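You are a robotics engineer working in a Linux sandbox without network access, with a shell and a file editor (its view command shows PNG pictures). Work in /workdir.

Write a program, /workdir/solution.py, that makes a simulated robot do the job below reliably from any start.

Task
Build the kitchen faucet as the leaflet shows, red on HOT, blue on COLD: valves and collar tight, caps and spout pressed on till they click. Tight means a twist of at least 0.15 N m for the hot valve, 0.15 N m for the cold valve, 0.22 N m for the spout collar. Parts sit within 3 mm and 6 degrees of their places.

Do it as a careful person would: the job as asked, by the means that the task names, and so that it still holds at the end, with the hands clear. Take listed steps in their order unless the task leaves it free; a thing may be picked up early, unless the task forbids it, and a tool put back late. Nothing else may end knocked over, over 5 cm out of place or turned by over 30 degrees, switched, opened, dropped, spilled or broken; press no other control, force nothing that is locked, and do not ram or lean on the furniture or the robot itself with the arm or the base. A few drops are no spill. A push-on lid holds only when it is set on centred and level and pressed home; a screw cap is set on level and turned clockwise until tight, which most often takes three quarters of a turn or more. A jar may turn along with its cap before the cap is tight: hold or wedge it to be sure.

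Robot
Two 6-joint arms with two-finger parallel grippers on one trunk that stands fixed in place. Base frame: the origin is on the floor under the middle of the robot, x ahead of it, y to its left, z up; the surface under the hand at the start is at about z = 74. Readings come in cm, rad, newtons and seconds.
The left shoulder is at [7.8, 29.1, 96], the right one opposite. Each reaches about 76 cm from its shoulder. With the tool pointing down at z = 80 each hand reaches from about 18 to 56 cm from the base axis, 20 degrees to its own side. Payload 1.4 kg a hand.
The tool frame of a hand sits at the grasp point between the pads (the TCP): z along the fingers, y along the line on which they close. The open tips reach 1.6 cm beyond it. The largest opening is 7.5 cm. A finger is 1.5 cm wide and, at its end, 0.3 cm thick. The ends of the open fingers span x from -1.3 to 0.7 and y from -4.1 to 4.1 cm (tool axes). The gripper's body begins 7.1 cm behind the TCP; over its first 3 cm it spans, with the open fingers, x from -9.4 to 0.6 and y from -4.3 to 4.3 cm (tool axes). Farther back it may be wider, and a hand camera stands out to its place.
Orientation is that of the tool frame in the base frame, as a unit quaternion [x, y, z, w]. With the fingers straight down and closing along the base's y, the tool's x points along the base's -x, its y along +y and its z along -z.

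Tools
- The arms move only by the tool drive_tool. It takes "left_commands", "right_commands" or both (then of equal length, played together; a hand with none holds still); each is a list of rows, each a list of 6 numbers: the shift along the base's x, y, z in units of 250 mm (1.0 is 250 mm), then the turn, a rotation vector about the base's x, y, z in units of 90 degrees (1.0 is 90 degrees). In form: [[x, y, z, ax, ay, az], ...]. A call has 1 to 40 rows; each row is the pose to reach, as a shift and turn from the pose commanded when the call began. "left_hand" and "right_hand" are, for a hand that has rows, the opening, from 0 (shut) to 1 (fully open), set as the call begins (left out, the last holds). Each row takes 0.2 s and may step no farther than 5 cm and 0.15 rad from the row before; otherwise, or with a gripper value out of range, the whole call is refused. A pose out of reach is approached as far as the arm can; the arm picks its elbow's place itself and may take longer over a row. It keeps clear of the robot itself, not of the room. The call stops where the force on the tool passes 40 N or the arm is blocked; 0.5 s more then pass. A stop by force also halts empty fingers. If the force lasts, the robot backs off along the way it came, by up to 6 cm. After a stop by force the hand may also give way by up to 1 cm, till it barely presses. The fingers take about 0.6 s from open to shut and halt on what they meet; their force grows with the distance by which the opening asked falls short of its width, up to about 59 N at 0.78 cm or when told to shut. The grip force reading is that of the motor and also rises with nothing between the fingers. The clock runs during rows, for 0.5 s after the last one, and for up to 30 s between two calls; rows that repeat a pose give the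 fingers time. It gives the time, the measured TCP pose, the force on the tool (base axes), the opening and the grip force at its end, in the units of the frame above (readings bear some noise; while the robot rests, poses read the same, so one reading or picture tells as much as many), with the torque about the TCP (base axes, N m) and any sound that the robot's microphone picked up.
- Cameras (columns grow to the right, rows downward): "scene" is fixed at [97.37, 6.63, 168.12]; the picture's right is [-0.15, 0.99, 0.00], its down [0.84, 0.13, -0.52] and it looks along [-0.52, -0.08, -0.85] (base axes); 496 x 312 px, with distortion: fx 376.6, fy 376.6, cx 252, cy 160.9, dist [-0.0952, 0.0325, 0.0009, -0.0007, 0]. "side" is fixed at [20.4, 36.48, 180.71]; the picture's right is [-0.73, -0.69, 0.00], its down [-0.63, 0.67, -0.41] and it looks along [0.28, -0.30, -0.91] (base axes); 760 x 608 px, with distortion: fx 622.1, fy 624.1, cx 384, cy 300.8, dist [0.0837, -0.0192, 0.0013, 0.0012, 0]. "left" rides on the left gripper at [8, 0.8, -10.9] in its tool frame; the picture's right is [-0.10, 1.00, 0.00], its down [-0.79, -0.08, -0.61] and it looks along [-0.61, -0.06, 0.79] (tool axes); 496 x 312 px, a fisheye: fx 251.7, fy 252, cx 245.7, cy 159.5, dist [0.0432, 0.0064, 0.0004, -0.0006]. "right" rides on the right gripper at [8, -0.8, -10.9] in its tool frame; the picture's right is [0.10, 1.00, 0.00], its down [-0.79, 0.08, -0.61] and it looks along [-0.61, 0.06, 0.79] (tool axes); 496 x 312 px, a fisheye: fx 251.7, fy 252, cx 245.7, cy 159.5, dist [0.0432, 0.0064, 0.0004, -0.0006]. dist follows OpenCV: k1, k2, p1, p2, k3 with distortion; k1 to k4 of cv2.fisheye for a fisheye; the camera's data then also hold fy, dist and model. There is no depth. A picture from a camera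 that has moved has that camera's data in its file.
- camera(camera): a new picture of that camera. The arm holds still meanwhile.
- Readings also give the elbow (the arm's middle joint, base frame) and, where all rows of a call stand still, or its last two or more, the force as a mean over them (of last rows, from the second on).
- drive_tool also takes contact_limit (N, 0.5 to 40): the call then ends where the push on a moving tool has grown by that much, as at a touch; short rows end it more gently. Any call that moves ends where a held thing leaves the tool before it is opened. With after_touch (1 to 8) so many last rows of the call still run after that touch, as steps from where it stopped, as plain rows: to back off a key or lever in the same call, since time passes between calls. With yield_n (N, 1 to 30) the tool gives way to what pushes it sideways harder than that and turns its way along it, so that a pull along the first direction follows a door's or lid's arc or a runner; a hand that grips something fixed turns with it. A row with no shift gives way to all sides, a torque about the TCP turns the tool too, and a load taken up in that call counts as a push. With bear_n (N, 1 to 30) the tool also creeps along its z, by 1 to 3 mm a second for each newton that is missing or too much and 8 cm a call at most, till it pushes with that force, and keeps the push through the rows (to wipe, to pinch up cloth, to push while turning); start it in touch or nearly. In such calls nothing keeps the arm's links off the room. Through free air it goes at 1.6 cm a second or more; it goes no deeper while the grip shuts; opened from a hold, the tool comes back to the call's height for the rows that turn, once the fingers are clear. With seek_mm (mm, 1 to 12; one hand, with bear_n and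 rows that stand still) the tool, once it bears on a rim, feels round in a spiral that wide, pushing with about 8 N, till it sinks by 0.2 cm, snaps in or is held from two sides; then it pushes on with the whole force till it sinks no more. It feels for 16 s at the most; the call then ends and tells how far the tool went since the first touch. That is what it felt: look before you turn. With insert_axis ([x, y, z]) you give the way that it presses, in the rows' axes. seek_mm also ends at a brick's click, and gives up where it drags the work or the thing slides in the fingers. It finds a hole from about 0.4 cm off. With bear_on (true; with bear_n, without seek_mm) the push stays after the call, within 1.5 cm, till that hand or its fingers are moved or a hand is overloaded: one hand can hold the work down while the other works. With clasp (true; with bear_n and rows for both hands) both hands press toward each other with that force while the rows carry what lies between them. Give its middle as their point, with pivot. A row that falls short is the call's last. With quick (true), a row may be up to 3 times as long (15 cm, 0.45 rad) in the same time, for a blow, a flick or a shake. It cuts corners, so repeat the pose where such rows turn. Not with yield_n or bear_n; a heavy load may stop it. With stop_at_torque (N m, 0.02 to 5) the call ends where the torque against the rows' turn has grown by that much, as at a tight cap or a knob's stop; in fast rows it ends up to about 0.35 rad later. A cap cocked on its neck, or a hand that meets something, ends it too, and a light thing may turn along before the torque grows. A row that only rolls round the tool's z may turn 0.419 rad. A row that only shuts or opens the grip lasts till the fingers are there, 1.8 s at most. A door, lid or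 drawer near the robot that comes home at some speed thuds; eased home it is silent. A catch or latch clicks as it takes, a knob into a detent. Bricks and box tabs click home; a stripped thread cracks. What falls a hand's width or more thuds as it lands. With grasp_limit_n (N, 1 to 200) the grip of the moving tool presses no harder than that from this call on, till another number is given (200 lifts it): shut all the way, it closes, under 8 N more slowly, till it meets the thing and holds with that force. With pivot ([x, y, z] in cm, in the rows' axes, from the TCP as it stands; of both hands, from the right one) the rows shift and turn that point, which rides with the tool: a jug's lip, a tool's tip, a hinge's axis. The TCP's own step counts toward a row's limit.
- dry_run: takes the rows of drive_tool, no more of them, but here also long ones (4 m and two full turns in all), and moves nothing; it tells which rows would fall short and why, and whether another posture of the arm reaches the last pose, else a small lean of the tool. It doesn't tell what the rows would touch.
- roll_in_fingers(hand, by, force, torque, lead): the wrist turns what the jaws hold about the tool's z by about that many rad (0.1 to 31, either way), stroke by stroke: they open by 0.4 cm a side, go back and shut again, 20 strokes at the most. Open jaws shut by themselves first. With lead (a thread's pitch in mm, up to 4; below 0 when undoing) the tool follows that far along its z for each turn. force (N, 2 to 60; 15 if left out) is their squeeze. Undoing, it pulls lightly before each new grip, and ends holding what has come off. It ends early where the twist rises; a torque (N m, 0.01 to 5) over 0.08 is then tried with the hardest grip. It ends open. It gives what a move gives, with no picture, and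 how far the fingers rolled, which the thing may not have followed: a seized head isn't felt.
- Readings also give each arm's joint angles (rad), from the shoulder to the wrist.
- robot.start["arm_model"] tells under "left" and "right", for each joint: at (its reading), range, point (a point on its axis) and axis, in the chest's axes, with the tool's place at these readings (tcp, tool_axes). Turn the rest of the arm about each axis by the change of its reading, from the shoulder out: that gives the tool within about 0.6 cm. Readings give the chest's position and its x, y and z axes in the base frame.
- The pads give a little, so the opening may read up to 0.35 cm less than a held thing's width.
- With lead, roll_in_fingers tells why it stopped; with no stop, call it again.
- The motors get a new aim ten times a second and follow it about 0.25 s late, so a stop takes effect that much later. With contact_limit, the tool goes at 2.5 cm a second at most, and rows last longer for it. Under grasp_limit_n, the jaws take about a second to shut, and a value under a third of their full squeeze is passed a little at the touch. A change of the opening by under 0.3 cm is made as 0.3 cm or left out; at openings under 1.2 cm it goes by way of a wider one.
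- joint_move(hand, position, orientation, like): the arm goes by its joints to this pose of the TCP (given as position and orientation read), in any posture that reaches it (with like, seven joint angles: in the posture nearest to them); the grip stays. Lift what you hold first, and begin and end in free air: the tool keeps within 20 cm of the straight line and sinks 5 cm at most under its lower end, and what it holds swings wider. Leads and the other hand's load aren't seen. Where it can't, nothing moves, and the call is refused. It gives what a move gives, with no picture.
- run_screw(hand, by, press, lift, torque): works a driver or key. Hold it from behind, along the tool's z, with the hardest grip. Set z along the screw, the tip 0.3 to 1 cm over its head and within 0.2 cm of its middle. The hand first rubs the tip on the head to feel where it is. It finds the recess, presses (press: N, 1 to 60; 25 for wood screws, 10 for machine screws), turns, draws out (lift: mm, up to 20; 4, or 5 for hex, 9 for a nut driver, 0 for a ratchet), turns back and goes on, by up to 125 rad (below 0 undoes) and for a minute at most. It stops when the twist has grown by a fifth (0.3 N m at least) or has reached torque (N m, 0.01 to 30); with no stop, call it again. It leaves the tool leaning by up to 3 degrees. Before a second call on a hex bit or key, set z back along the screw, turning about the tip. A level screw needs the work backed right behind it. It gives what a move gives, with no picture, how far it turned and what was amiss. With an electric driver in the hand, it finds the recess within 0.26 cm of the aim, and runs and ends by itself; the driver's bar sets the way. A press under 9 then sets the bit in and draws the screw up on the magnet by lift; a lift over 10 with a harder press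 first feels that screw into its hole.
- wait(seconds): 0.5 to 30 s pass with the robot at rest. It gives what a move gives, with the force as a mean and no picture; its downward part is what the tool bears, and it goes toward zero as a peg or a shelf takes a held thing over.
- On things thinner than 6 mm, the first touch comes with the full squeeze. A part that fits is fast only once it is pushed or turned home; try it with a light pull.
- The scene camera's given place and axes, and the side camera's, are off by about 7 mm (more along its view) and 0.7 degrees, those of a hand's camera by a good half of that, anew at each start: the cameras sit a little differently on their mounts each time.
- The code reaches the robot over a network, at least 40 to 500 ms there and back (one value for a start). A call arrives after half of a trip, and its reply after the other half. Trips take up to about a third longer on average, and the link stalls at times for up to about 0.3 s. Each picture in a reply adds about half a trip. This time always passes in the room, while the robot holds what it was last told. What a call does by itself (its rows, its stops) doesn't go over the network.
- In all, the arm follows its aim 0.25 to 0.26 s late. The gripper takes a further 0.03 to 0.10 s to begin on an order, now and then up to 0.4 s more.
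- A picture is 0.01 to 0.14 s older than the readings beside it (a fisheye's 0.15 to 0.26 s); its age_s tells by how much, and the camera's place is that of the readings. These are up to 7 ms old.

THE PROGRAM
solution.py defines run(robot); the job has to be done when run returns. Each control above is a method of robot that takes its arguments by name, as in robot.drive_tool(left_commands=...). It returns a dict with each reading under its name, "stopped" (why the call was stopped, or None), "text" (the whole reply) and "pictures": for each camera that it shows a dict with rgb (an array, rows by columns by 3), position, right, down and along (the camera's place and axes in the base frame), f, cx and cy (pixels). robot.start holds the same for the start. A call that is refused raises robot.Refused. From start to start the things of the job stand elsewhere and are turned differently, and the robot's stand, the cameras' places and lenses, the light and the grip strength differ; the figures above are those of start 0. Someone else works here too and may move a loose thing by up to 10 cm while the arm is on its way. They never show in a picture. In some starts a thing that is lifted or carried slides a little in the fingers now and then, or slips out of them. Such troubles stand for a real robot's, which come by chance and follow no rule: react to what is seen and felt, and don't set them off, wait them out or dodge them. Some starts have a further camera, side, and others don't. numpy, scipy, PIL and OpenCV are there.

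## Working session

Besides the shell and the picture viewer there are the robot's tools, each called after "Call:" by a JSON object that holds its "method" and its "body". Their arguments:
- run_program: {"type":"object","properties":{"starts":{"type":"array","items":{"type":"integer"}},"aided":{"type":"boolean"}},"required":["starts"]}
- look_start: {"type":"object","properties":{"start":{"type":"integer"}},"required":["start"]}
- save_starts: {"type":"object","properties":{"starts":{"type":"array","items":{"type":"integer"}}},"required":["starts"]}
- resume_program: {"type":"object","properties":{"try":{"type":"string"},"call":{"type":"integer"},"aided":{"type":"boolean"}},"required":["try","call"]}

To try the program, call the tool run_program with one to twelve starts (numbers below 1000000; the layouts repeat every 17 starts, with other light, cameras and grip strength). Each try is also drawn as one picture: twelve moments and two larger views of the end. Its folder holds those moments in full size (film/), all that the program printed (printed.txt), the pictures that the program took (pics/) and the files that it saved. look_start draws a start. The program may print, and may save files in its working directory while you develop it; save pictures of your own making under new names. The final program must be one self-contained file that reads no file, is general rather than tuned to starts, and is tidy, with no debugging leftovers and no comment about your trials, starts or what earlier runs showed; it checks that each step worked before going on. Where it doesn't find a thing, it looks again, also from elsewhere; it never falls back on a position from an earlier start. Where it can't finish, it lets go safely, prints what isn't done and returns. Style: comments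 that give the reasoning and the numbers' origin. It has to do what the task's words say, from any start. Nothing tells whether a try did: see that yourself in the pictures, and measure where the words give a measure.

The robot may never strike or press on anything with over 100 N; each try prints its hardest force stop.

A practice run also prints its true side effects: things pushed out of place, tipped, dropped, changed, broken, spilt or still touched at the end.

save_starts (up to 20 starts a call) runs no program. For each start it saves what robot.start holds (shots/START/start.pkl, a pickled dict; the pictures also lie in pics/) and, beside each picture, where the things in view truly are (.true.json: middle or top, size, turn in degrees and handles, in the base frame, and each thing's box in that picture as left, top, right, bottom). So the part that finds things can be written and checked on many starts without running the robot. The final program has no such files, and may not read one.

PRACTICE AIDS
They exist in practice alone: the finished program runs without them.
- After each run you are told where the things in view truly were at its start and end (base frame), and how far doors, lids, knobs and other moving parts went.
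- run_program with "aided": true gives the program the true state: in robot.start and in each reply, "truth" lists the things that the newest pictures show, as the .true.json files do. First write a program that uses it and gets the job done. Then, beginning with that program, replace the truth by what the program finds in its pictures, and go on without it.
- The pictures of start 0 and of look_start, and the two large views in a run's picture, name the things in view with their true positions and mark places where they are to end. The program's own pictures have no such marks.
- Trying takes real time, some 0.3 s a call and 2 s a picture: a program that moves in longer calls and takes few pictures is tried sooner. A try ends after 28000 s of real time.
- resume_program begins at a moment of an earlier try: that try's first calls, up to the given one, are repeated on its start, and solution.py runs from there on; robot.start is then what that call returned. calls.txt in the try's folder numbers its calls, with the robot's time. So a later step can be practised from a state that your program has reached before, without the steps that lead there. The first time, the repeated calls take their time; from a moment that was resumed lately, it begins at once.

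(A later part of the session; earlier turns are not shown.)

```bash
cd /workdir; cat src/70_crew.py src/75_hands.py
```

```text
# ------------------------------------------------------------------ moving and looking

def parked(arm):
    """A pose high at the arm's own side, out of the other arm's way."""
    return shift(25.0, 33.0 * arm.side, 103.0) @ pointing(0, 0.15)


class Crew:
    """Both arms in the room: it moves them clear of everything known, and looks with their cameras."""

    def __init__(self, robot):
        self.rig = Rig(robot)
        self.arms = [Arm(self.rig, name) for name in SIDES]
        self.scene = None
        self.unseen = []         # room to stay out of until it has been looked at

    def other(self, arm):
        return self.arms[arm is self.arms[0]]

    def things(self):
        """Everything that stands on the table or beside it."""
        if self.scene is None:
            return self.unseen + TRUNK
        return self.unseen + TRUNK + self.scene.fixtures() + solids_of(self.scene.loose + self.scene.built)

    def solids(self, arm, other_parked=False):
        other = self.other(arm)
        table = block(np.eye(4), 200, 200, 0, TABLE)
        held = [] if other.held is None else solids_of([other.holding()])
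        return self.things() + [table] + held + arm_solids(other.side, parked(other) if other_parked else other.pose)

    def insist(self, arrived):
        if not arrived:
            raise Setback(self.rig.readings["stopped"] or "a pose was out of reach")

    def go(self, arm, goal, **how):
        load = None
        if arm.held is not None:
            points = carry(arm.held.pose, HANDLING[arm.held.shape].points[::3])
            load = np.c_[points, np.full(len(points), 0.3)]
        poses, lack = route(arm, arm.pose, goal, self.solids(arm), load)
        if lack > 2.0:
            raise Setback("no clear way was found")
        if not arm.drive(poses, step=3.6, turn=0.14, rest=1, **how):
            reason = self.rig.readings["stopped"]
            arm.nudge(2.0 * UP, step=1.0)      # off whatever it has met
            raise Setback(reason or "a pose was out of reach")
        # In free air the hand rests near its aim, unless the robot has changed that after a stop.
        if distance(place_of(arm.aim), place_of(arm.read_pose())) > 0.55 and np.linalg.norm(arm.reading("force")) < 8:
            arm.aim = arm.read_pose()
            self.insist(arm.drive(goal))

    def park(self, arm):
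        if distance(place_of(arm.pose), place_of(parked(arm))) > 5:
            self.go(arm, parked(arm))

    def look(self, arm):
        self.rig.call("wait", seconds=0.5)      # a picture is a quarter of a second old, and the arm lags as much
        return Picture(arm, self.rig.call("camera", camera=arm.name)["pictures"][arm.name])

    def viewpoint_for(self, arm, points, slant, away, azimuth=0.0, unlike=(), hiding=(), solids=()):
        """The best tool pose to see these points from, and what speaks against it.

        slant, away and azimuth (counted from the arm's own direction to them) are wishes;
        the view should differ from those of the pictures in unlike."""
        target = np.mean(points, axis=0)
        turns, slants, aways = (v.ravel() for v in np.meshgrid(
            np.arange(-2.0, 2.01, 0.2), np.arange(0, 1.35, 0.11), away * np.array([0.85, 1, 1.25, 1.55])))
        tools = viewpoint(arm, target, heading(target - arm_base(arm.side)) + turns, slants, aways[:, None])
        eyes = place_of(tools @ arm.mount)
        costs = (slants - slant) ** 2 + 0.25 * (turns - azimuth) ** 2 + 4 * np.log(aways / away) ** 2
        for picture in unlike:
            costs += 2 * np.exp(-((unit(eyes - target) - unit(place_of(picture.pose) - target)) ** 2).sum(1) / 0.6 ** 2)
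        costs += strain(arm, tools, arm.opening, self.solids(arm) + list(solids), 3.0)
        hiding = list(hiding) + ([] if self.scene is None else self.scene.hiding())
        best = np.argsort(costs)[:150]
        costs[best] += [5 * hidden(eye, points, hiding).mean() for eye in eyes[best]]
        k = best[np.argmin(costs[best])]
        return tools[k], costs[k]

    def look_at(self, arm, points, slant, away, **wishes):
        """A picture of these points, or None if the arm finds no place to take it from."""
        tool, cost = self.viewpoint_for(arm, np.reshape(points, (-1, 3)), slant, away, **wishes)
        if cost > 12:
            return None
        self.go(arm, tool, **({} if arm.held else {"opening": FULL_OPENING}))
        return self.look(arm)

    def try_looks(self, arm, views):
        """Pictures for a list of look_at's arguments, leaving out those that can't be had."""
        self.park(self.other(arm))
        pictures = []
        for points, slant, away, wishes in views:
            try:
                pictures.append(self.look_at(arm, points, slant, away, **wishes))
            except Setback:
                continue
        return [picture for picture in pictures if picture is not None]

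    # -------------------------------------------------------------- the first survey

    def survey(self):
        """Find the faucet, calibrate the arms on it, and find the fixtures and the parts."""
        # Until they are found, the spout (18 cm tall) and the wall at the left may be anywhere.
        self.unseen = [block(shift(60.0), 42, 60, 0, 91), block(shift(y=66.0), 100, 20, 0, 200), block(shift(88.0), 20, 60, 0, 102)]
        pictures = []
        for away, slant in ((33, 0.0), (38, 0.4), (33, 0.8)):
            for arm in self.arms:
                places = [(24, 32), (42, 34), (60, 34), (62, 6), (44, 6), (25, 4)]
                mine = self.try_looks(arm, [((x, y * arm.side, TABLE), slant, away, {}) for x, y in places])
                find_fingertips(arm, mine)
                pictures += mine
            spotted = spot_faucet(pictures)
            fits = [fit for fit in (Thing(FAUCET, pose).fit(picture, 0.7, 0.05) for picture, pose in spotted) if fit.support > 0.45]
            if len({fit.picture.arm for fit in fits}) == len(self.arms):
                break
        else:
            raise Setback("the faucet wasn't found")
        self.scene = Scene(spotted[0][1])
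        self.scene.faucet.fits = fits
        calibrate(self.scene.faucet)
        self.refine(pictures, (0.5,))

        # Views from all round make each joint's error show. The small parts are under 7 cm tall.
        self.unseen = [block(self.scene.faucet.pose, 40, 50, 0, 81)] + (
            self.unseen[:1] if self.scene.spout_board is None else [block(self.scene.spout_board, 11, 9, 0, 93)])
        views = [(0, -1.2, 0.5, 27), (6, -0.6, 0.2, 24), (-6, 0, 0.8, 26), (8, 0, 0.3, 20),
                 (6, 0.6, 0.7, 22), (0, 1.2, 0.3, 26), (3, 0.9, 0.1, 22), (0, -0.3, 0.5, 21)]
        for arm in self.arms[::-1]:
            pictures += self.try_looks(arm, [(carry(self.scene.faucet.pose, (0, y * arm.side, 79)), slant, away,
                                              {"azimuth": azimuth * arm.side}) for y, azimuth, slant, away in views])
        self.refine(pictures, (0.4, 0.25, 0.15))
        self.scene.find_hot_side(pictures)
        self.scene.find_parts(pictures, self.scene.table_span())
        self.unseen = []
        if self.scene.missing():
            self.search(pictures)

    def refine(self, pictures, leeways):
        """Calibrate on the faucet anew, with each of these leeways (cm) for its fits, and find the fixtures."""
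        faucet = self.scene.faucet
        for leeway in leeways:
            for picture in pictures:
                picture.reckon()
            fits = [faucet.fit(picture, leeway, leeway / 18) for picture in pictures]
            faucet.fits = [fit for fit in fits if fit.support > 0.45 and fit.count > 80]
            calibrate(faucet)
        for picture in pictures:
            picture.reckon()
        self.scene.find_fixtures(pictures)

    # -------------------------------------------------------------- looking for parts

    def scan(self, places, pictures, away):
        """Add pictures until each of the places shows well in about two, or is found to be hidden."""
        def worth(picture):
            eye = place_of(picture.pose)
            seen = sample(picture.free, picture.project(places)) * self.scene.trust(eye, places)
            return seen * np.minimum((away / np.linalg.norm(places - eye, axis=1)) ** 3, 1)

        need = 1.5 - sum(worth(picture) for picture in pictures) + np.zeros(len(places))
        near = np.exp(-((places[:, None] - places) ** 2).sum(-1) / 10 ** 2)
        for arm in sorted(self.arms, key=lambda arm: arm.pose[2, 3]):
            mine = places[:, 1] * arm.side >= 0
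            while (need[mine] > 0.3).any():
                k = np.argmax(near @ np.maximum(need, 0) * (need > 0.3) * mine)
                earlier = [picture for picture in pictures if worth(picture)[k] > 0.3]
                for picture in self.try_looks(arm, [(places[k], 0.3, 0.85 * away, {"unlike": earlier})]):
                    pictures.append(picture)
                    need -= worth(picture)
                need -= 0.8 * near[k] ** 3

    def search(self, pictures, near=None, reach=14.0, away=30.0):
        """Look over the table, or only within reach of a place, for the parts that are missing."""
        scene = self.scene
        places = carry(scene.faucet.pose, [(x, y, TABLE) for x in np.arange(-25, 24, 4.0) for y in np.arange(-46, 47, 4.0)])
        places[:, 2] = scene.ground(places) + 0.8
        wanted = ~over(placed(scene.leaflet, [UNDER_LEAFLET]), places)
        span = scene.table_span()
        if near is not None:
            wanted &= np.linalg.norm(places[:, :2] - near[:2], axis=1) < reach
            span = near[:2] - reach - 4, near[:2] + reach + 4
        # A missing part may stand anywhere on the table, a lost one also where it was or 10 cm from there.
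        self.unseen = [block(scene.faucet.pose, 40, 50, 0, 81)] + [
            drum(shift(*part.middle[:2]), part.shape.size + 10, 0, carry(part.pose, part.shape.body)[:, 2].max())
            for part in scene.lost]
        if SPOUT in scene.missing() and scene.spout_board is not None:
            self.unseen.append(block(scene.spout_board, 11, 9, 0, 93))
        try:
            self.scan(places[wanted], pictures, away)
        finally:
            self.unseen = []
        if SPOUT in scene.missing():
            scene.find_spout_board(*scene.free_table(pictures))
        scene.find_parts(pictures, span)

    def inspect(self, part, arm):
        """The loose part as close pictures of this arm show it, and those pictures."""
        kind, pictures, scene = part.shape, [], self.scene
        points = carry(part.pose, HANDLING[kind].points[::len(HANDLING[kind].points) // 8])
        scene.loose.remove(part)
        others = list(scene.loose)
        scene.loose.append(part)
        for azimuth in (-0.5, 0.5, 0.0):
            wishes = {"azimuth": azimuth * arm.side, "unlike": pictures}
            pictures += self.try_looks(arm, [(points, 1.0 if kind is SPOUT else 0.45, 17 + 1.3 * kind.size, wishes)])
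            if len(pictures) > 1:
                span = part.middle[:2] - kind.size - 4, part.middle[:2] + kind.size + 4
                found = [scene.examined(guess, pictures) for guess in [Thing(kind, part.pose)] + scene.guesses(pictures, [kind], span, 2)]
                seen = max(found, key=lambda seen: seen.rating * (not any(overlap(seen, other) for other in others + scene.built)))
                if seen.rating > 0.65:
                    scene.loose[-1] = seen
                    return seen, pictures
        scene.lost.append(scene.loose.pop())
        raise Setback(f"the {kind.name} isn't where it was")


# ------------------------------------------------------------------ taking and putting

class Hands(Crew):
    """Takes parts, sets them down and feels for what they meet."""

    def __init__(self, robot):
        super().__init__(robot)
        self.shunned = []        # tool poses at which a part couldn't be taken

    def approach(self, arm, goal):
        """Move gently to the goal; tells whether the hand got there without meeting anything."""
        for _ in range(5):       # friction can feign a touch, so go on while there is headway
            before = place_of(arm.pose)
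            if arm.drive(goal, step=1.0, contact_limit=8) or distance(before, place_of(arm.pose)) < 0.15:
                break
        if distance(place_of(arm.pose), place_of(goal)) < 0.8 and arm.settle(goal, 0.1):
            return True
        self.relax(arm)
        return False

    def sink(self, arm, depth, push, steer=lambda: np.zeros(3), done=lambda: False):
        """Lower the hand in steps of 2 mm by depth, or till it stalls and pushes with that force.

        steer() gives the sideways error to take out on the way."""
        heights, free = [arm.pose[2, 3]], []
        for _ in range(int(depth / 0.2 + push) + 8):
            left = depth - (heights[0] - heights[-1])
            stalled = len(heights) > 2 and heights[-3] - heights[-1] < 0.2
            if left < 0.05 or done() or (stalled and arm.reading("force")[2] - min(np.median(free), 8.0) > push):
                break
            self.insist(arm.nudge(0.6 * steer() - np.clip(left, 0.12, 0.2) * UP, rest=1))
            heights.append(arm.pose[2, 3])
            # While the hand keeps up with its steps, the force that is read is only the joints' friction.
            if len(free) < 2 or heights[-2] - heights[-1] > 0.12 and len(free) < 4:
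                free.append(arm.reading("force")[2])

    def relax(self, arm):
        """Take the push off: the soft joints would spring as the fingers open."""
        self.insist(arm.drive(arm.pose))

    def take(self, move, part, pictures):
        """Pick the loose part up. The pictures are close ones of the same arm."""
        arm, grip, kind = move.arm, move.grip, part.shape
        back = HANDLING[kind].clear_way(inverse(part.pose) @ move.pick)
        self.go(arm, backed(move.pick, back), opening=grip.opening)

        # A last look shows whether it is still there, and from where it counts most.
        last = self.look(arm)
        seen = self.scene.rested(part.located(pictures[-2:] + [last], spread_of(0.25, (0.02, 0.02, 0.06)), self.scene.hiding()))
        if any(fit.picture is last and fit.count > 25 and fit.support < 0.4 * kind.usual for fit in seen.fits):
            self.shunned.append(move.pick)
            raise Setback(f"the {kind.name} doesn't show where it should")
        tool = seen.pose @ inverse(part.pose) @ move.pick
        flat = np.ptp(carry(seen.pose, kind.body)[:, 2]) < 0.9
        if not self.approach(arm, raised(tool, 0.4 * flat)):
            self.shunned.append(move.pick)
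            self.withdraw(arm, back)
            raise Setback(f"the fingers met something on their way to the {kind.name}")
        if flat:     # a flat thing is only caught with the fingertips right on the ground
            self.sink(arm, 1.2, 2.5, steer=lambda: (place_of(tool) - place_of(arm.pose)) * [1, 1, 0])
            self.relax(arm)
        arm.hold_still(6, opening=0.0)
        if not max(grip.width - 0.75, EMPTY) < arm.width < grip.width + 0.35:
            self.shunned.append(move.pick)
            self.let_go(arm, grip.opening, back)
            raise Setback(f"the fingers didn't catch the {kind.name}")
        self.scene.loose.remove(part)
        pose = inverse(arm.pose) @ seen.pose
        if not kind.period and abs(pose[1, 2]) < 0.7:      # a round part is taken to lie with its y along the hand's
            pose = pose @ spin(Z, heading(pose[1]) - math.pi / 2)
        arm.held = Thing(kind, centred(pose, grip))
        self.insist(arm.nudge((3.0 + 1.0 * (kind is SPOUT)) * UP, step=1.0))

    def withdraw(self, arm, way):
        """Draw the fingers back along their length, and a little upward."""
        self.insist(arm.drive(raised(backed(arm.pose, way), 0.6), step=1.5))

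    def let_go(self, arm, opening, way):
        self.relax(arm)
        arm.hold_still(2, opening=opening)
        arm.held = None
        if arm.width < opening - 0.6:      # they have run into something, and would wedge against it
            arm.hold_still(1, opening=max(arm.width - 0.3, 0.0))
        self.withdraw(arm, way)

    def set_down(self, arm, put, rest=None):
        """Leave the held part on the table, with the tool at about this pose, to be taken anew.

        Unless it is known in which rest it will end, it is looked for afterwards."""
        kind, opening = arm.held.shape, min(arm.width + 2.0, FULL_OPENING)
        lowest = carry(put @ arm.held.pose, kind.body)[:, 2].min() - 0.05
        above = raised(put, TABLE + 0.9 - lowest)
        self.go(arm, raised(above, 2.5))
        self.approach(arm, above)
        self.sink(arm, 2.0, 3.0)
        part, way = arm.holding(), HANDLING[kind].clear_way(inverse(arm.held.pose))
        if rest is not None:
            part.pose = turned_like(shift(*(part.middle - carry(rest, kind.middle))[:2]) @ rest, part.pose, 0.0)
        self.relax(arm)
        (self.scene.lost if rest is None else self.scene.loose).append(part)
        self.let_go(arm, opening, way)

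    def lay_aside(self, arm):
        """Set the held part down on a free spot, turned about the vertical only."""
        part, puts = arm.holding(), []
        lowest = carry(part.pose, part.shape.body)[:, 2].min()
        tips = carry(arm.pose, hand_shape(arm.side, arm.width + 2.0)[0][:, :3])[:, 2].min()
        for spot, yaw in itertools.product(free_spots(self.scene, self.things()), np.radians(np.arange(-180, 180, 20))):
            puts.append(shift(*spot) @ spin(Z, yaw) @ shift(*-part.middle[:2], -min(lowest, tips - 0.2)) @ arm.pose)
        puts = np.array(puts)
        self.park(self.other(arm))
        costs = strain(arm, np.array([puts, raised(puts, 3.5), backed(puts, 5.0)]), FULL_OPENING, self.solids(arm)).sum(0)
        costs += 0.03 * np.linalg.norm(place_of(puts) - place_of(arm.pose), axis=1) + 0.2 * angle_between(puts, arm.pose)
        self.set_down(arm, puts[costs.argmin()])


def centred(pose, grip):
    """A part's pose in the tool frame once the shutting fingers have centred it and, if it lay askew, squared it."""
    pad = carry(pose, place_of(grip.place))
    axis = pose[:3, 2] if abs(pose[1, 2]) < 0.7 else pose[:3, 2] * np.sign(pose[1, 2])
    square = unit(axis * ([1, 0, 1] if abs(pose[1, 2]) < 0.7 else [0, 1, 0]))
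    return frame(pad * [1, 0, 1], np.cross(axis, square)) @ shift(*-pad) @ pose
```

```bash
cd /workdir; cat src/65_grips.py dev/h.py
```

```text
# ------------------------------------------------------------------ ways to hold the parts

PAD = np.array([0.05, 0.0, 0.7])     # the point between the pads that is brought onto a part
TILT_STEP = math.radians(7.5)
TILTS = TILT_STEP * np.arange(-24, 24)


class Grip:
    """A place on a part for the pads, which close along its y on that width. Only a grip that
    builds is steady enough to put the part in; the others serve to move it on the table.
    tilts (rad) is the range in which the tool may lean, if the part's shape doesn't tell that."""

    def __init__(self, place, width, cost=0.0, builds=True, tilts=None):
        self.place, self.width, self.cost, self.builds, self.tilts = place, width, cost, builds, tilts
        self.opening = min(width + 2.0, FULL_OPENING)
        self.tools = place @ pointing(0, TILTS) @ shift(*-PAD)


class Handling:
    """A kind's outline as an obstacle, its grips, and how many turns of it are alike to the hand."""

    def __init__(self, kind, grips, alike=24, solids=None):
        radii, heights = np.hypot(*kind.body[:, :2].T), kind.body[:, 2]
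        self.kind, self.grips = kind, grips
        self.solids = solids or [drum(np.eye(4), radii.max() + 0.1, 0, heights.max() + 0.1)]
        self.spins = spin(Z, np.arange(alike) * 2 * math.pi / alike)
        self.points = kind.body[np.unique(np.round(kind.body / 0.5), axis=0, return_index=True)[1]]
        # Let go at under half the lean at which it would topple, a standing part rocks back.
        self.lean = min(0.45 * math.atan2(radii[heights < 0.2].max(), heights.mean()), 3 * TILT_STEP)
        self.barred = {grip: self.barred_tilts(grip) for grip in grips}

    def barred_tilts(self, grip):
        """The tilts at which the shutting hand would meet a thicker piece of the part first."""
        if grip.tilts is not None:
            return (TILTS < grip.tilts[0]) | (TILTS > grip.tilts[1])
        return np.array([Fingers(grip.width + 0.3, tool).contains(self.points).any() for tool in grip.tools])

    def clear_way(self, tool):
        """How far a hand at this pose, in the part's frame, has to draw back to be clear of the part."""
        x, y, z = carry(inverse(tool), self.points).T
        return np.clip(TIP + 2.0 - z[(np.abs(y) < 4.5) & (x > -6) & (x < 2)].min(), 4.0, 9.0)


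def end_to_end(length, cost):
    return Grip(shift(z=length / 2) @ spin(X, math.pi / 2), length, cost, builds=False)


def on_arc(angle, turn):
    """A grip on the spout's arc, angle from its top toward the outlet. The farther it is from
    the foot, the more the push that seats the spout twists it in the fingers."""
    lever = ARC_RADIUS * (1 + math.sin(angle))
    return Grip(shift(-lever, 0, ARC_HEIGHT + ARC_RADIUS * math.cos(angle)) @ spin(Z, turn), 1.8, (lever / 9) ** 2)


def valve_handling(kind):
    return Handling(kind, [Grip(shift(z=5.1), 0.7), Grip(shift(z=1.55), 2.9, 0.7, builds=False), end_to_end(6.7, 2.5)],
                    solids=[drum(np.eye(4), 1.5, 0, 3.7), drum(np.eye(4), 0.7, 3.7, 6.7)])


HANDLING = {each.kind: each for each in [
    Handling(WASHER, [Grip(shift(z=2.25), 0.54), Grip(shift(z=0.5), 1.84, 1.0, builds=False)]),
    valve_handling(HOT_VALVE), valve_handling(COLD_VALVE),
    Handling(SHROUD, [Grip(shift(z=2.3), 4.2)]),
    Handling(HANDLE, [Grip(shift(z=0.8), 6.0), Grip(shift(z=0.8) @ spin(Z, math.pi / 4), 4.9, 1.5, builds=False)], alike=4),
    Handling(HOT_CAP, [Grip(shift(z=1.05), 1.94)]), Handling(COLD_CAP, [Grip(shift(z=1.05), 1.94)]),
    # The soft seal only stays round if it is pinched by its wall, with one fingertip in its hole.
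    Handling(SEAL, [Grip(shift(0, side * 1.385, 1.1), 0.63, tilts=(-0.01, 0.55)) for side in (-1, 1)]),
    Handling(COLLAR, [Grip(shift(z=3.3), 3.3), end_to_end(4.8, 1.5)]),
    Handling(SPOUT, [on_arc(angle, 0) for angle in (-0.6, -0.15, 0.35, 0.8)] + [on_arc(-0.6, math.pi)]
             + [Grip(shift(z=6.5) @ spin(Z, turn), 1.8, 1.5) for turn in (-math.pi / 2, math.pi / 2)], alike=1,
             solids=[drum(np.eye(4), 1.1, 0, 13), block(shift(-ARC_RADIUS), 6.4, 0.9, 13, 17.1),
                     drum(shift(-2 * ARC_RADIUS), 1.1, 8.7, 13)])]}


def solids_of(things):
    return [solid for thing in things for solid in placed(thing.pose, HANDLING[thing.shape].solids)]


def upright(pose):
    return abs(pose[2, 2]) > 0.8


# ------------------------------------------------------------------ choosing a way

class Move:
    """A part's way from one place to the next: the tool's poses where it takes it and lets go,
    and the pose in which it then rests, which is None if that is its place in the faucet."""

    def __init__(self, cost=np.inf, arm=None, grip=None, pick=None, put=None, rest=None):
        self.cost, self.arm, self.grip, self.pick, self.put, self.rest = cost, arm, grip, pick, put, rest


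class Planner:
    """Finds the next move that brings a part nearer to its goal.

    Where no grip suits both its place and the goal, the part is set down on the way: standing
    if that can be done, else lying but better turned. solids[arm] is what an arm must keep
    clear of, and shunned are tool poses at which something went wrong before."""

    RESTAGING = 1.5      # the cost of setting a part down and taking it anew

    def __init__(self, kind, scene, solids, shunned):
        self.kind, self.handling, self.scene, self.solids, self.shunned = kind, HANDLING[kind], scene, solids, shunned
        self.ways = [(arm, grip) for arm in solids for grip in self.handling.grips]

    def reaches(self, arm, grip, pose, wanted, askews=(0.0,), lift=3.0, on_ground=True):
        """For each wanted tilt of the grip: the least cost of having the hand on a part at this
        pose, and the tool's pose for it. A lying part may be taken askew; it swivels as the fingers shut."""
        tools = pose @ self.handling.spins[:, None] @ grip.tools
        pads = carry(tools, [PAD])[..., 0, :]
        askew = np.reshape(askews, (-1, 1, 1))
        tools = shift(*np.moveaxis(pads, -1, 0)) @ spin(Z, askew) @ shift(*np.moveaxis(-pads, -1, 0)) @ tools
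        costs = 3 * askew ** 2 + 4 * tools[..., 2, 1] ** 2
        able = wanted & (tools[..., 2, 2] < -0.35) & (np.abs(tools[..., 2, 1]) < 0.6)
        able[able] = arm.room(tools[able]) > 0.04
        some = tools[able]
        if on_ground:       # the fingertips stay 2 mm over it, so the pads may have to go higher on the part
            tips = carry(some, hand_shape(arm.side, grip.opening)[0][:, :3])
            rise = np.maximum((self.scene.ground(tips) + 0.2 - tips[..., 2]).max(-1, initial=0), 0)
            tools[able] = some = raised(some, rise)
            costs[able] += np.where(rise < 1.0, 3 * rise ** 2, np.inf)
        way = np.array([some, backed(some, 2.5), backed(some, 5.0), raised(some, lift)])
        costs[able] += np.array([1, 0.5, 0.3, 0.3]) @ strain(arm, way, grip.opening, self.solids[arm])
        costs[able] += 0.15 * solve_joints(arm.side, some)[0][:, 5] ** 2      # other things alike, the wrist stays straight
        for bad in self.shunned:
            costs[able] += 3 * np.exp(-(angle_between(bad, some) / 0.4) ** 2 - ((place_of(some) - place_of(bad)) ** 2).sum(1) / 9)
        if len(askews) > 1:
            able &= costs < 12
            local = inverse(tools[able]) @ pose
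            able[able] = ~np.any([Fingers(grip.opening - 0.4, shift(z=-back)).contains(carry(local, self.handling.points)).any(-1)
                                  for back in (0, 1.5, 3)], axis=0)
        costs = np.where(able, costs, np.inf).reshape(-1, len(TILTS))
        best = costs.argmin(0), np.arange(len(TILTS))
        return costs[best], tools.reshape(-1, len(TILTS), 4, 4)[best]

    def builds(self, goal, lift):
        """For each arm, grip and tilt, the move's end that puts the part in at the goal."""
        ends = {}
        for arm, grip in self.ways:
            costs, tools = self.reaches(arm, grip, goal, ~self.handling.barred[grip] & grip.builds, lift=lift, on_ground=False)
            # With the fingers nearly upright the push goes straight through the grip.
            ends[arm, grip] = [Move(cost + 2 * (tilt - 0.15) ** 2, put=tool) for cost, tilt, tool in zip(costs, TILTS, tools)]
        return ends

    def best(self, pose, ends, askews=(0.0,)):
        """The cheapest move that begins with the part at this pose and has one of these ends."""
        moves = [Move()]
        for arm, grip in self.ways:
            onward = np.array([end.cost for end in ends[arm, grip]])
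            costs, tools = self.reaches(arm, grip, pose, np.isfinite(onward), askews)
            k = np.argmin(costs + onward)
            end = ends[arm, grip][k]
            moves.append(Move(costs[k] + onward[k] + grip.cost, arm, grip, tools[k], end.put, end.rest))
        return min(moves, key=lambda move: move.cost)

    def widened(self, ends, rests, keep=True):
        """The ends that leave the part at one of the rests for a further move, and the given ones if kept."""
        wider = {way: [move if keep else Move() for move in moves] for way, moves in ends.items()}
        for rest in rests:
            onward = self.best(rest, ends).cost + self.RESTAGING
            most = int((self.handling.lean if upright(rest) else 3 * TILT_STEP) / TILT_STEP + 0.1)
            for arm, grip in self.ways if onward < 20 else []:
                free = ~self.handling.barred[grip]
                costs, tools = self.reaches(arm, grip, rest, free)
                # Held at a neighbouring tilt, the part is let go leaning and drops into its rest.
                for k, lean in itertools.product(np.flatnonzero(costs < 20), range(-most, most + 1)):
                    held, cost = (k + lean) % len(TILTS), onward + costs[k] + 0.4 * lean ** 2
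                    if free[held] and cost < wider[arm, grip][held].cost:
                        wider[arm, grip][held] = Move(cost, put=tools[k], rest=rest)
        return wider

    def plan(self, pose, goal, lift, spots, for_later=False):
        """The first move of the best way to the goal; for later, that one has to end on the table."""
        askews = (0.0,) if upright(pose) else np.radians([0, 15, -15, 30, -30])
        standing = [shift(*spot) for spot in spots if self.kind is not SPOUT]
        lying = [shift(*spot) @ spin(Z, yaw) @ rest for spot in spots[:4] for yaw in np.arange(8) * math.pi / 4
                 for rest in self.kind.rests if not upright(rest)]
        ends = self.builds(goal, lift)
        if for_later:
            return self.best(pose, self.widened(ends, standing, keep=False), askews)
        for rests, good_enough in (([], 2.5), (standing, 7.0), (lying, np.inf)):
            ends = self.widened(ends, rests)
            move = self.best(pose, ends, askews)
            if move.cost < good_enough:
                break
        return move


def free_spots(scene, solids, count=9):
    """Places on the table, well apart, that have room round them and are handy for an arm or both."""
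    places = carry(scene.faucet.pose, [(x, y, TABLE) for x in np.arange(-22, 20, 1.5) for y in np.arange(-42, 43, 1.5)])
    room = np.min([solid.gap(places + 1.0 * UP) for solid in solids], axis=0)
    spans = np.linalg.norm(places[:, None, :2] - [arm_base(side)[:2] for side in SIDES.values()], axis=-1)
    worth = np.minimum(room, 8) - 0.15 * np.abs(spans.min(1) - 34) - 0.1 * np.maximum(spans.max(1) - 45, 0).clip(0, 15)
    worth[(room < 4) | (places[:, 0] < 22)] = -np.inf
    spots = []
    while len(spots) < count and worth.max() > -np.inf:
        spots.append(places[worth.argmax()])
        worth[np.linalg.norm(places - spots[-1], axis=1) < 7] = -np.inf
    return spots

# ---------------------------------------------------------------- dev harness
import os,pickle,time,traceback,resource
np.set_printoptions(precision=2,suppress=True,linewidth=200)
START=int(os.getcwd().split('start')[-1]); LOG=open('log.txt','w',buffering=1)
NAMES={'jumper washer':WASHER,'hot valve':HOT_VALVE,'cold valve':COLD_VALVE,'valve shroud':SHROUD,'cross handle':HANDLE,'hot index cap':HOT_CAP,'cold index cap':COLD_CAP,'spout seal':SEAL,'spout collar':COLLAR,'swan neck spout':SPOUT}
BY={k.name:k for k in PARTS}
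FAU=[(53.5,0),(48.5,0),(38.5,-5),(43.5,-5),(43.5,5),(53.5,-5),(53.5,5),(43.5,-5),(38.5,5),(53.5,5),(48.5,5),(53.5,0),(53.5,5),(53.5,-5),(43.5,0),(43.5,0),(53.5,5)][START%17]
SEEN={}; J=None; NP=[0]; NC=[0]; TRUTH=[[]]; CTX=['']
def log(*a): LOG.write(f"[{NC[0]} {J.rig.readings['clock']:.0f}s] "+' '.join(str(x) for x in a)+'\n')
def pack(t): return t and (t.shape.name,t.pose)
def state(j):
    s=j.scene
    return dict(cal={a.name:(a.errors,a.fingertips) for a in j.arms},held={a.name:pack(a.held) for a in j.arms},scene=s and (s.faucet.pose,s.spout_board,s.valve_board,s.leaflet,[pack(q) for q in s.loose],[pack(q) for q in s.built],s.hot_is_left))
def restore(j,d):
    for a in j.arms: a.errors,a.fingertips=d['cal'][a.name]
    F,sb,vb,lf,L,B,h=d['scene']; s=j.scene=Scene(F); s.spout_board,s.valve_board,s.leaflet,s.hot_is_left=sb,vb,lf,h
    s.loose=[Thing(BY[n],T) for n,T in L]; [setattr(q,'rating',.9) for q in s.loose]; s.built=[Thing(BY[n],T) for n,T in B]
def versus(q):
    "estimate minus truth of the middle, in the true frame"
    G=shift(*FAU)@inverse(J.scene.faucet.pose); m=carry(G,q.middle); c=[t for t in TRUTH[0] if NAMES.get(t['name']) is q.shape]
    if not c: return 'no truth'
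    t=min(c,key=lambda t:distance(t['centre'],m)); return f"err {m-t['centre']} tilt {math.degrees(math.acos(min(1,q.pose[2,2]))):.0f}/{t['tilt']} true {t['centre']} yaw {t['yaw']}"
_call=Rig.call
def call(s,name,**k):
    r=_call(s,name,**k); NC[0]+=1
    if name=='camera':
        NP[0]+=1; TRUTH[0]=r.get('truth') or []; SEEN.update({(t['name'],k):t for t in TRUTH[0] if t['name'] in NAMES for k in [[u for u in TRUTH[0] if u['name']==t['name']].index(t)]}); p=dict(r['pictures'][k['camera']]); p['rgb']=cv2.imencode('.png',p['rgb'])[1]
        pickle.dump(dict(cam=k['camera'],tag=CTX[0],n=NP[0],call=NC[0],pic=p,r={a:b for a,b in s.readings.items() if a not in('pictures','text','arm_model','truth')},truth=r.get('truth'),state=state(J)),open(f'snap{NP[0]:04d}.pkl','wb'))
    else:
        x=[l for l in r['text'].split('\n') if 'heard' in l or 'reach' in l]
        if x or (r['stopped'] and 'asked' not in r['stopped']): log('   !',r['stopped'],*[l[:200] for l in x])
    return r
Rig.call=call
def traced(cls,name,show):
    f=getattr(cls,name)
    def g(s,*a,**k):
        old=CTX[0]; CTX[0]=name
        try: r=f(s,*a,**k)
        except Setback as e: log('  ',name,'SETBACK',e); raise
        finally: CTX[0]=old
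        x=show(s,r,*a,**k)
        if x: log('  ',name,x)
        return r
    setattr(cls,name,g)
def tl(T): return round(math.degrees(math.acos(-T[2,2])))
def sup(q): return ' '.join(f'{f.support:.2f}/{f.count}' for f in q.fits)
def names(L): return [(q.shape.name,round(float(q.rating),2),np.round(q.middle,1).tolist()) for q in L]
traced(Job,'next_move',lambda s,m,part,step,*a,**k: f"{part.shape.name} "+('NONE' if m.arm is None else f"{m.arm.name} grip {HANDLING[part.shape].grips.index(m.grip)} cost {m.cost:.1f} tilt {tl(m.pick)}>{tl(m.put)} from {part.middle} rest {None if m.rest is None else (place_of(m.rest),upright(m.rest))}"))
traced(Job,'inspect',lambda s,r,part,arm: f"pic {NP[0]} {r[0].rating:.2f} {sup(r[0])} moved {r[0].middle-part.middle} {versus(r[0])}")
_search=Job.search; WHOLE=[0]
def search(s,p,near=None,**k):
    if near is None and NP[0]>40:
        WHOLE[0]+=1
        if WHOLE[0]>2: raise Defeat('dev: too many searches')
    before=list(s.scene.loose); m=[x.name for x in s.scene.missing()]; CTX[0]='search'; _search(s,p,near,**k)
    log(f"   search pic {NP[0]} for {m} near {near} {k} found {names([q for q in s.scene.loose if q not in before])} truth",[(t['name'],t['centre'],t['tilt']) for t in SEEN.values() if NAMES[t['name']].name in m])
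Job.search=search
traced(Job,'take',lambda s,r,m,part,p: f"pic {NP[0]} {SUP[0][-1]} width {m.arm.width} force {m.arm.reading('grasp_force')} hold {place_of(m.arm.held.pose)}")
traced(Job,'set_down',lambda s,r,*a: 'ok')
traced(Job,'lay_aside',lambda s,r,*a: 'ok')
traced(Job,'comb',lambda s,r,*a: f'{r}')
traced(Job,'measure',lambda s,r,arm,step,**k: f"pic {NP[0]} d {r:.2f} off {s.sideways(arm,step)[:2]} z {arm.holding().pose[2,3]:.2f} hold {place_of(arm.held.pose)} {SUP[0][-1-bool(k.get('may_have_slid')):]} {versus(arm.holding())}")
traced(Job,'check',lambda s,r,arm,step,h,g: f"pic {NP[0]} {r[1]} rating {r[0].rating:.2f} {SUP[0][-1-len(g):]} off {place_of(r[0].pose)-place_of(h.pose)} {versus(Thing(step.kind,r[0].pose))}")
traced(Job,'strokes',lambda s,r,*a: f"{r[0].name} {np.array(r[1:])}")
traced(Job,'screw',lambda s,r,*a: f"tight")
traced(Job,'insert',lambda s,r,*a: None)
traced(Job,'holds_twist',lambda s,r,arm,c,t: f"{r} need {t:.2f} {TR[-6:]}")
traced(Job,'approach',lambda s,r,arm,g: not r and f"FAILED {place_of(arm.pose)-place_of(g)}")
SUP=[[]]; TR=[]; _loc=Thing.located
def located(s,*a,**k):
    r=_loc(s,*a,**k); SUP[0]=(SUP[0]+[sup(r)])[-4:]; return r
Thing.located=located
TRACE=open('trace.pkl','wb'); SINK=[None]; _send=Arm.send
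def send(s,poses,**k):
    a0=s.aim; r=_send(s,poses,**k)
    pickle.dump(dict(n=NC[0],ctx=CTX[0],arm=s.name,a0=a0,aim=poses[-1],rows=len(poses),k=k,ok=r,read=s.read_pose(),true=s.pose,q=s.reading('joint angles'),f=s.reading('force'),t=s.reading('ft_torque'),w=s.width,clock=s.rig.readings['clock']),TRACE); TRACE.flush()
    TR.append(s.reading('ft_torque')[2])
    if SINK[0] is not None: SINK[0].append(f"{zof(s):.2f}/{s.reading('force')[2]:.0f}")
    if 'stop_at_torque' in k: STROKES.append(f"{'' if r else '!'}{s.reading('ft_torque')[2]:.2f}/{s.reading('force')[2]:.0f}/{s.pose[2,3]:.2f}/{s.width}")
    return r
STROKES=[]; _screw=Job.screw
def screw(s,*a):
    try: return _screw(s,*a)
    finally: log('     strokes',*STROKES); STROKES.clear()
Job.screw=screw
def zof(a): return a.holding().pose[2,3] if a.held else carry(a.pose,[.13,0,TIP])[2]
Arm.send=send; _sink=Job.sink
def sink(s,arm,depth,push,*a,**k):
    SINK[0]=[f"{zof(arm):.2f}/{arm.reading('force')[2]:.0f}"]
    try: return _sink(s,arm,depth,push,*a,**k)
    finally: log(f'   sink {depth:.2f} {push}',*(SINK[0] if len(SINK[0])<14 else SINK[0][:3]+['..']+SINK[0][-10:]),'' if arm.held is None else f'foot {place_of(inverse(s.scene.faucet.pose)@arm.holding().pose)[:2]}'); SINK[0]=None
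Job.sink=sink; _do=Job.do
def do(s,step): log('STEP',step.name); return _do(s,step)
Job.do=do
_print=print
def print(*a): log('>>',*a); _print(*[str(x)[:90] for x in a])
_survey=Job.survey; FRESH=[False]
def survey(j):
    f=f'/workdir/v/cache{START}.pkl'
    if os.path.exists(f) and not FRESH[0]: return restore(j,pickle.load(open(f,'rb')))
    _survey(j); log('survey',NP[0],'faucet',j.scene.faucet.pose[:2,3]-FAU,j.scene.hot_is_left,'missing',[k.name for k in j.scene.missing()],'cpu',round(time.process_time()))
    log('loose',[(q.shape.name,round(float(q.rating),2)) for q in j.scene.loose])
    pickle.dump(state(j),open(f,'wb'))
Job.survey=survey; _init=Job.__init__
def init(j,robot):
    global J
    pickle.dump(dict(robot.start),open('start.pkl','wb')); _init(j,robot); J=j
Job.__init__=init
def begin(robot): j=Job(robot); j.survey(); return j
def guarded(f):
    def run(robot):
        try: f(robot)
        except Exception: x=traceback.format_exc(); log(x); _print(x[-200:])
        log('END cpu',round(time.process_time()),'MB',resource.getrusage(0).ru_maxrss//1024,'pics',NP[0])
    return run
```

```bash
cd /workdir; for k in 0 3; do echo "=== $k"; grep -n "STEP seal" -A 26 runs/024_start$k/log.txt | cut -c1-330; done
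```

```text
=== 0
5:[87 116s] STEP seal
6-[87 116s]    next_move seal right grip 0 cost 23.4 tilt 22>23 from [ 54.27 -18.9   74.19] rest None
7-[94 160s]    inspect pic 30 1.28 0.78/115 0.79/114 moved [-0.08  0.09 -0.  ] err [ 0.06  0.11 -0.01] tilt 0/0 true [54.6, -19.0, 74.2] yaw -76.0
8-[94 160s]    next_move seal right grip 0 cost 23.4 tilt 22>23 from [ 54.2  -18.8   74.19] rest None
9-[103 173s]    sink 1.20 2.5 74.79/1 74.68/0 74.43/0 74.37/5 74.32/7 
10-[106 178s]    take pic 31 0.78/115 0.79/114 0.74/118 width 0.58 force 59.1 hold [0.58 1.39 2.  ]
11-[112 187s]    measure pic 33 d 0.40 off [0.03 0.07] z 82.85 hold [0.51 1.4  1.88] ['0.71/113 0.47/71', '0.72/114 0.49/72'] err [0.05 0.08 0.05] tilt 5/7 true [53.5, 0.0, 83.0] yaw -87.0
12-[117 192s]    measure pic 35 d 0.33 off [-0.13 -0.26] z 81.27 hold [0.47 1.2  1.85] ['0.72/111 0.45/69'] err [0.08 0.04 0.07] tilt 2/3 true [53.3, -0.3, 81.4] yaw -88.0
13-[122 196s]    measure pic 37 d 0.18 off [-0.2  -0.18] z 80.90 hold [0.55 1.13 1.87] ['0.69/111 0.42/73'] err [0.1  0.02 0.1 ] tilt 2/2 true [53.2, -0.2, 81.0] yaw -87.0
14-[133 207s]    sink 0.84 4.0 81.19/0 81.05/0 81.04/-1 80.88/-0 80.76/0 80.62/-0 80.46/5 80.43/4 80.40/5 foot [-0.02  0.02]
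15-[155 230s]    sink 3.13 4.0 81.83/-0 81.61/0 81.50/0 .. 80.65/0 80.49/-1 80.26/1 80.05/1 79.96/1 79.73/0 79.60/1 79.40/4 79.35/8 79.29/10 
16-[157 232s]    comb False
17-[176 252s]    sink 3.12 4.0 81.82/0 81.76/1 81.53/-1 .. 80.65/1 80.54/0 80.20/1 80.16/1 79.94/0 79.73/1 79.62/-0 79.39/6 79.36/7 79.30/10 
18-[178 254s]    comb False
19-[183 258s]    check pic 39 True rating 0.78 ['0.51/89 0.46/62', '0.14/125 0.09/81', '0.23/121 0.09/84'] off [0.05 0.03 0.07] err [0.05 0.03 0.07] tilt 1/0 true [53.5, 0.0, 78.6] yaw -83.0
20-[183 258s] >> Setback: the seal doesn't sit well
21:[183 258s] STEP seal
22-[183 258s]    next_move seal left grip 0 cost 47.1 tilt 23>23 from [52.97  0.11 78.67] rest None
23-[190 273s]    inspect pic 41 0.90 0.56/87 0.56/85 moved [ 0.12 -0.12 -0.01] err [ 0.16 -0.09  0.06] tilt 0/0 true [53.5, 0.0, 78.6] yaw -83.0
24-[190 273s]    next_move seal right grip 1 cost 47.0 tilt 22>23 from [53.09 -0.01 78.66] rest None
25-[197 290s]    inspect pic 43 0.90 0.54/85 0.57/87 moved [-0.06  0.27 -0.  ] err [0.1  0.18 0.05] tilt 0/0 true [53.5, 0.0, 78.6] yaw -83.0
26-[197 290s]    next_move seal left grip 0 cost 47.0 tilt 22>23 from [53.03  0.26 78.65] rest None
27-[197 290s] >> Setback: the seal is out of reach
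28:[197 290s] STEP seal
29-[197 290s]    next_move seal left grip 0 cost 47.0 tilt 22>23 from [53.03  0.26 78.65] rest None
30-[204 307s]    inspect pic 45 0.80 0.44/81 0.55/77 moved [ 0.08 -0.26 -0.03] err [ 0.18 -0.08  0.02] tilt 0/0 true [53.5, 0.0, 78.6] yaw -83.0
31-[204 307s]    next_move seal right grip 1 cost 47.0 tilt 22>23 from [53.11  0.   78.62] rest None
32-[211 323s]    inspect pic 47 0.84 0.51/86 0.53/85 moved [-0.08  0.28  0.02] err [0.1  0.2  0.05] tilt 0/0 true [53.5, 0.0, 78.6] yaw -83.0
33-[211 323s]    next_move seal left grip 0 cost 47.0 tilt 22>23 from [53.03  0.28 78.65] rest None
34-[211 323s] >> Setback: the seal is out of reach
35:[211 323s] STEP seal
36-[211 323s]    next_move seal left grip 0 cost 47.0 tilt 22>23 from [53.03  0.28 78.65] rest None
37-[218 340s]    inspect pic 49 0.80 0.41/75 0.58/76 moved [ 0.11 -0.35 -0.04] err [ 0.21 -0.14  0.  ] tilt 0/0 true [53.5, 0.0, 78.6] yaw -83.0
38-[218 340s]    next_move seal right grip 1 cost 47.0 tilt 22>23 from [53.13 -0.07 78.6 ] rest None
39-[225 356s]    inspect pic 51 0.94 0.59/85 0.57/86 moved [-0.11  0.31  0.04] err [0.1  0.17 0.04] tilt 0/0 true [53.5, 0.0, 78.6] yaw -83.0
40-[225 356s]    next_move seal left grip 0 cost 47.0 tilt 22>23 from [53.02  0.25 78.64] rest None
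41-[225 356s] >> Setback: the seal is out of reach
42:[225 356s] STEP seal
43-[225 356s]    next_move seal left grip 0 cost 47.0 tilt 22>23 from [53.02  0.25 78.64] rest None
44-[232 373s]    inspect pic 53 0.84 0.60/78 0.44/81 moved [ 0.12 -0.21 -0.04] err [ 0.22 -0.03 -0.  ] tilt 0/0 true [53.5, 0.0, 78.6] yaw -83.0
45-[232 373s]    next_move seal right grip 1 cost 47.1 tilt 22>23 from [53.15  0.04 78.6 ] rest None
46-[239 389s]    inspect pic 55 0.90 0.58/88 0.54/85 moved [-0.11  0.21  0.04] err [0.12 0.18 0.04] tilt 0/0 true [53.5, 0.0, 78.6] yaw -83.0
47-[239 389s]    next_move seal left grip 0 cost 47.0 tilt 22>23 from [53.04  0.26 78.64] rest None
48-[239 389s] >> Setback: the seal is out of reach
49:[239 389s] STEP seal
50-[239 389s]    next_move seal left grip 0 cost 47.0 tilt 22>23 from [53.04  0.26 78.64] rest None
51-[246 407s]    inspect pic 57 0.83 0.58/87 0.44/69 moved [ 0.04 -0.24  0.04] err [ 0.15 -0.06  0.08] tilt 0/0 true [53.5, 0.0, 78.6] yaw -83.0
52-[246 407s]    next_move seal right grip 1 cost 47.0 tilt 22>23 from [53.08  0.02 78.68] rest None
53-[253 424s]    inspect pic 59 0.87 0.52/86 0.55/86 moved [-0.1   0.27 -0.03] err [0.05 0.21 0.05] tilt 0/0 true [53.5, 0.0, 78.6] yaw -83.0
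54-[253 424s]    next_move seal left grip 1 cost 47.0 tilt 22>23 from [52.98  0.29 78.65] rest None
55-[253 424s] >> Setback: the seal is out of reach
56:[253 424s] STEP seal
57-[253 424s]    next_move seal left grip 1 cost 47.0 tilt 22>23 from [52.98  0.29 78.65] rest None
58-[260 440s]    inspect pic 61 0.83 0.43/81 0.59/81 moved [ 0.12 -0.29 -0.04] err [ 0.17 -0.09  0.01] tilt 0/0 true [53.5, 0.0, 78.6] yaw -83.0
59-[260 440s]    next_move seal right grip 1 cost 47.0 tilt 22>23 from [53.09 -0.01 78.61] rest None
60-[267 456s]    inspect pic 63 0.87 0.54/88 0.53/87 moved [-0.1   0.28  0.03] err [0.07 0.19 0.04] tilt 0/0 true [53.5, 0.0, 78.6] yaw -83.0
61-[267 456s]    next_move seal left grip 1 cost 47.0 tilt 22>23 from [53.    0.27 78.64] rest None
62-[267 456s] >> Setback: the seal is out of reach
63-[267 456s] >> Giving up: it went wrong too often
64-[268 463s] >> Not done: seal, collar, spout
65-[268 463s] END cpu 54 MB 256 pics 63
=== 3
4:[124 203s] STEP seal
5-[124 203s]    next_move seal right grip 0 cost 9.3 tilt 0>0 from [ 37.46 -37.65  74.18] rest None
6-[130 217s]    inspect pic 42 1.13 0.69/116 0.70/110 moved [0.15 0.07 0.03] err [0.1  0.   0.01] tilt 0/0 true [38.1, -37.6, 74.2] yaw 96.0
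7-[130 217s]    next_move seal right grip 0 cost 9.2 tilt 0>0 from [ 37.6  -37.58  74.21] rest None
8-[138 228s]    sink 1.20 2.5 74.60/0 74.38/1 74.32/4 74.28/8 
9-[141 232s]    take pic 43 0.70/110 0.69/115 0.67/117 width 0.78 force 57.0 hold [-0.    1.39  1.9 ]
10-[147 243s]    measure pic 45 d 0.20 off [0.31 0.25] z 82.82 hold [-0.06  1.48  1.77] ['0.60/106 0.45/71', '0.61/106 0.48/70'] err [0.01 0.15 0.02] tilt 0/2 true [43.8, -4.9, 83.0] yaw 155.0
11-[152 247s]    measure pic 47 d 0.21 off [-0.13 -0.03] z 81.01 hold [0.03 1.52 1.83] ['0.59/103 0.38/72'] err [-0.03  0.17  0.01] tilt 2/3 true [43.4, -5.2, 81.2] yaw 156.0
12-[165 260s]    sink 1.01 4.0 81.36/1 81.18/-0 81.09/1 80.81/0 80.67/1 80.46/0 80.41/3 80.40/4 foot [0.07 0.03]
13-[183 277s]    sink 3.12 4.0 81.82/-0 81.68/-0 81.46/0 81.38/-0 81.28/1 81.03/0 80.90/-0 80.71/2 80.51/3 80.46/3 80.36/4 
14-[185 279s]    comb False
15-[201 294s]    sink 2.90 4.0 81.60/0 81.63/0 81.28/1 .. 80.93/0 80.56/1 80.47/2 80.29/0 80.11/1 79.96/1 79.73/-0 79.62/6 79.54/4 79.49/7 
16-[203 296s]    comb False
17-[215 310s]    check pic 51 False rating 0.36 ['0.14/92 0.20/94', '0.12/121 0.32/119', '0.12/122 0.30/119'] off [ 0.01 -0.13  1.7 ] err [-0.31  0.4   0.4 ] tilt 10/58 true [43.8, -5.5, 79.9] yaw 171.0
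18-[215 310s] >> Setback: the seal doesn't sit well
19-[243 344s]    search pic 60 for ['handle', 'seal'] near [42.9  -4.94 80.6 ] {'reach': np.float64(11.652271164185825)} found [] truth [('cross handle', [24.3, -9.7, 74.8], 0), ('cross handle', [21.6, 1.7, 74.8], 0), ('spout seal', [43.8, -5.5, 79.9], 58)]
20:[243 344s] STEP seal
21-[323 473s]    search pic 86 for ['handle', 'seal'] near None {'away': 30.0} found [] truth [('cross handle', [24.3, -9.7, 74.8], 0), ('cross handle', [21.6, 1.7, 74.8], 0), ('spout seal', [43.8, -5.5, 79.9], 58)]
22-[417 638s]    search pic 117 for ['handle', 'seal'] near None {'away': 24.0} found [('handle', 1.03, [21.0, 1.7, 75.0])] truth [('cross handle', [24.3, -9.7, 74.8], 0), ('cross handle', [21.6, 1.7, 74.8], 0), ('spout seal', [43.8, -5.5, 79.9], 58)]
23-[417 638s] >> Giving up: dev: too many searches
24-[418 645s] >> Not done: seal, collar, spout
25-[418 645s] END cpu 58 MB 261 pics 117
```

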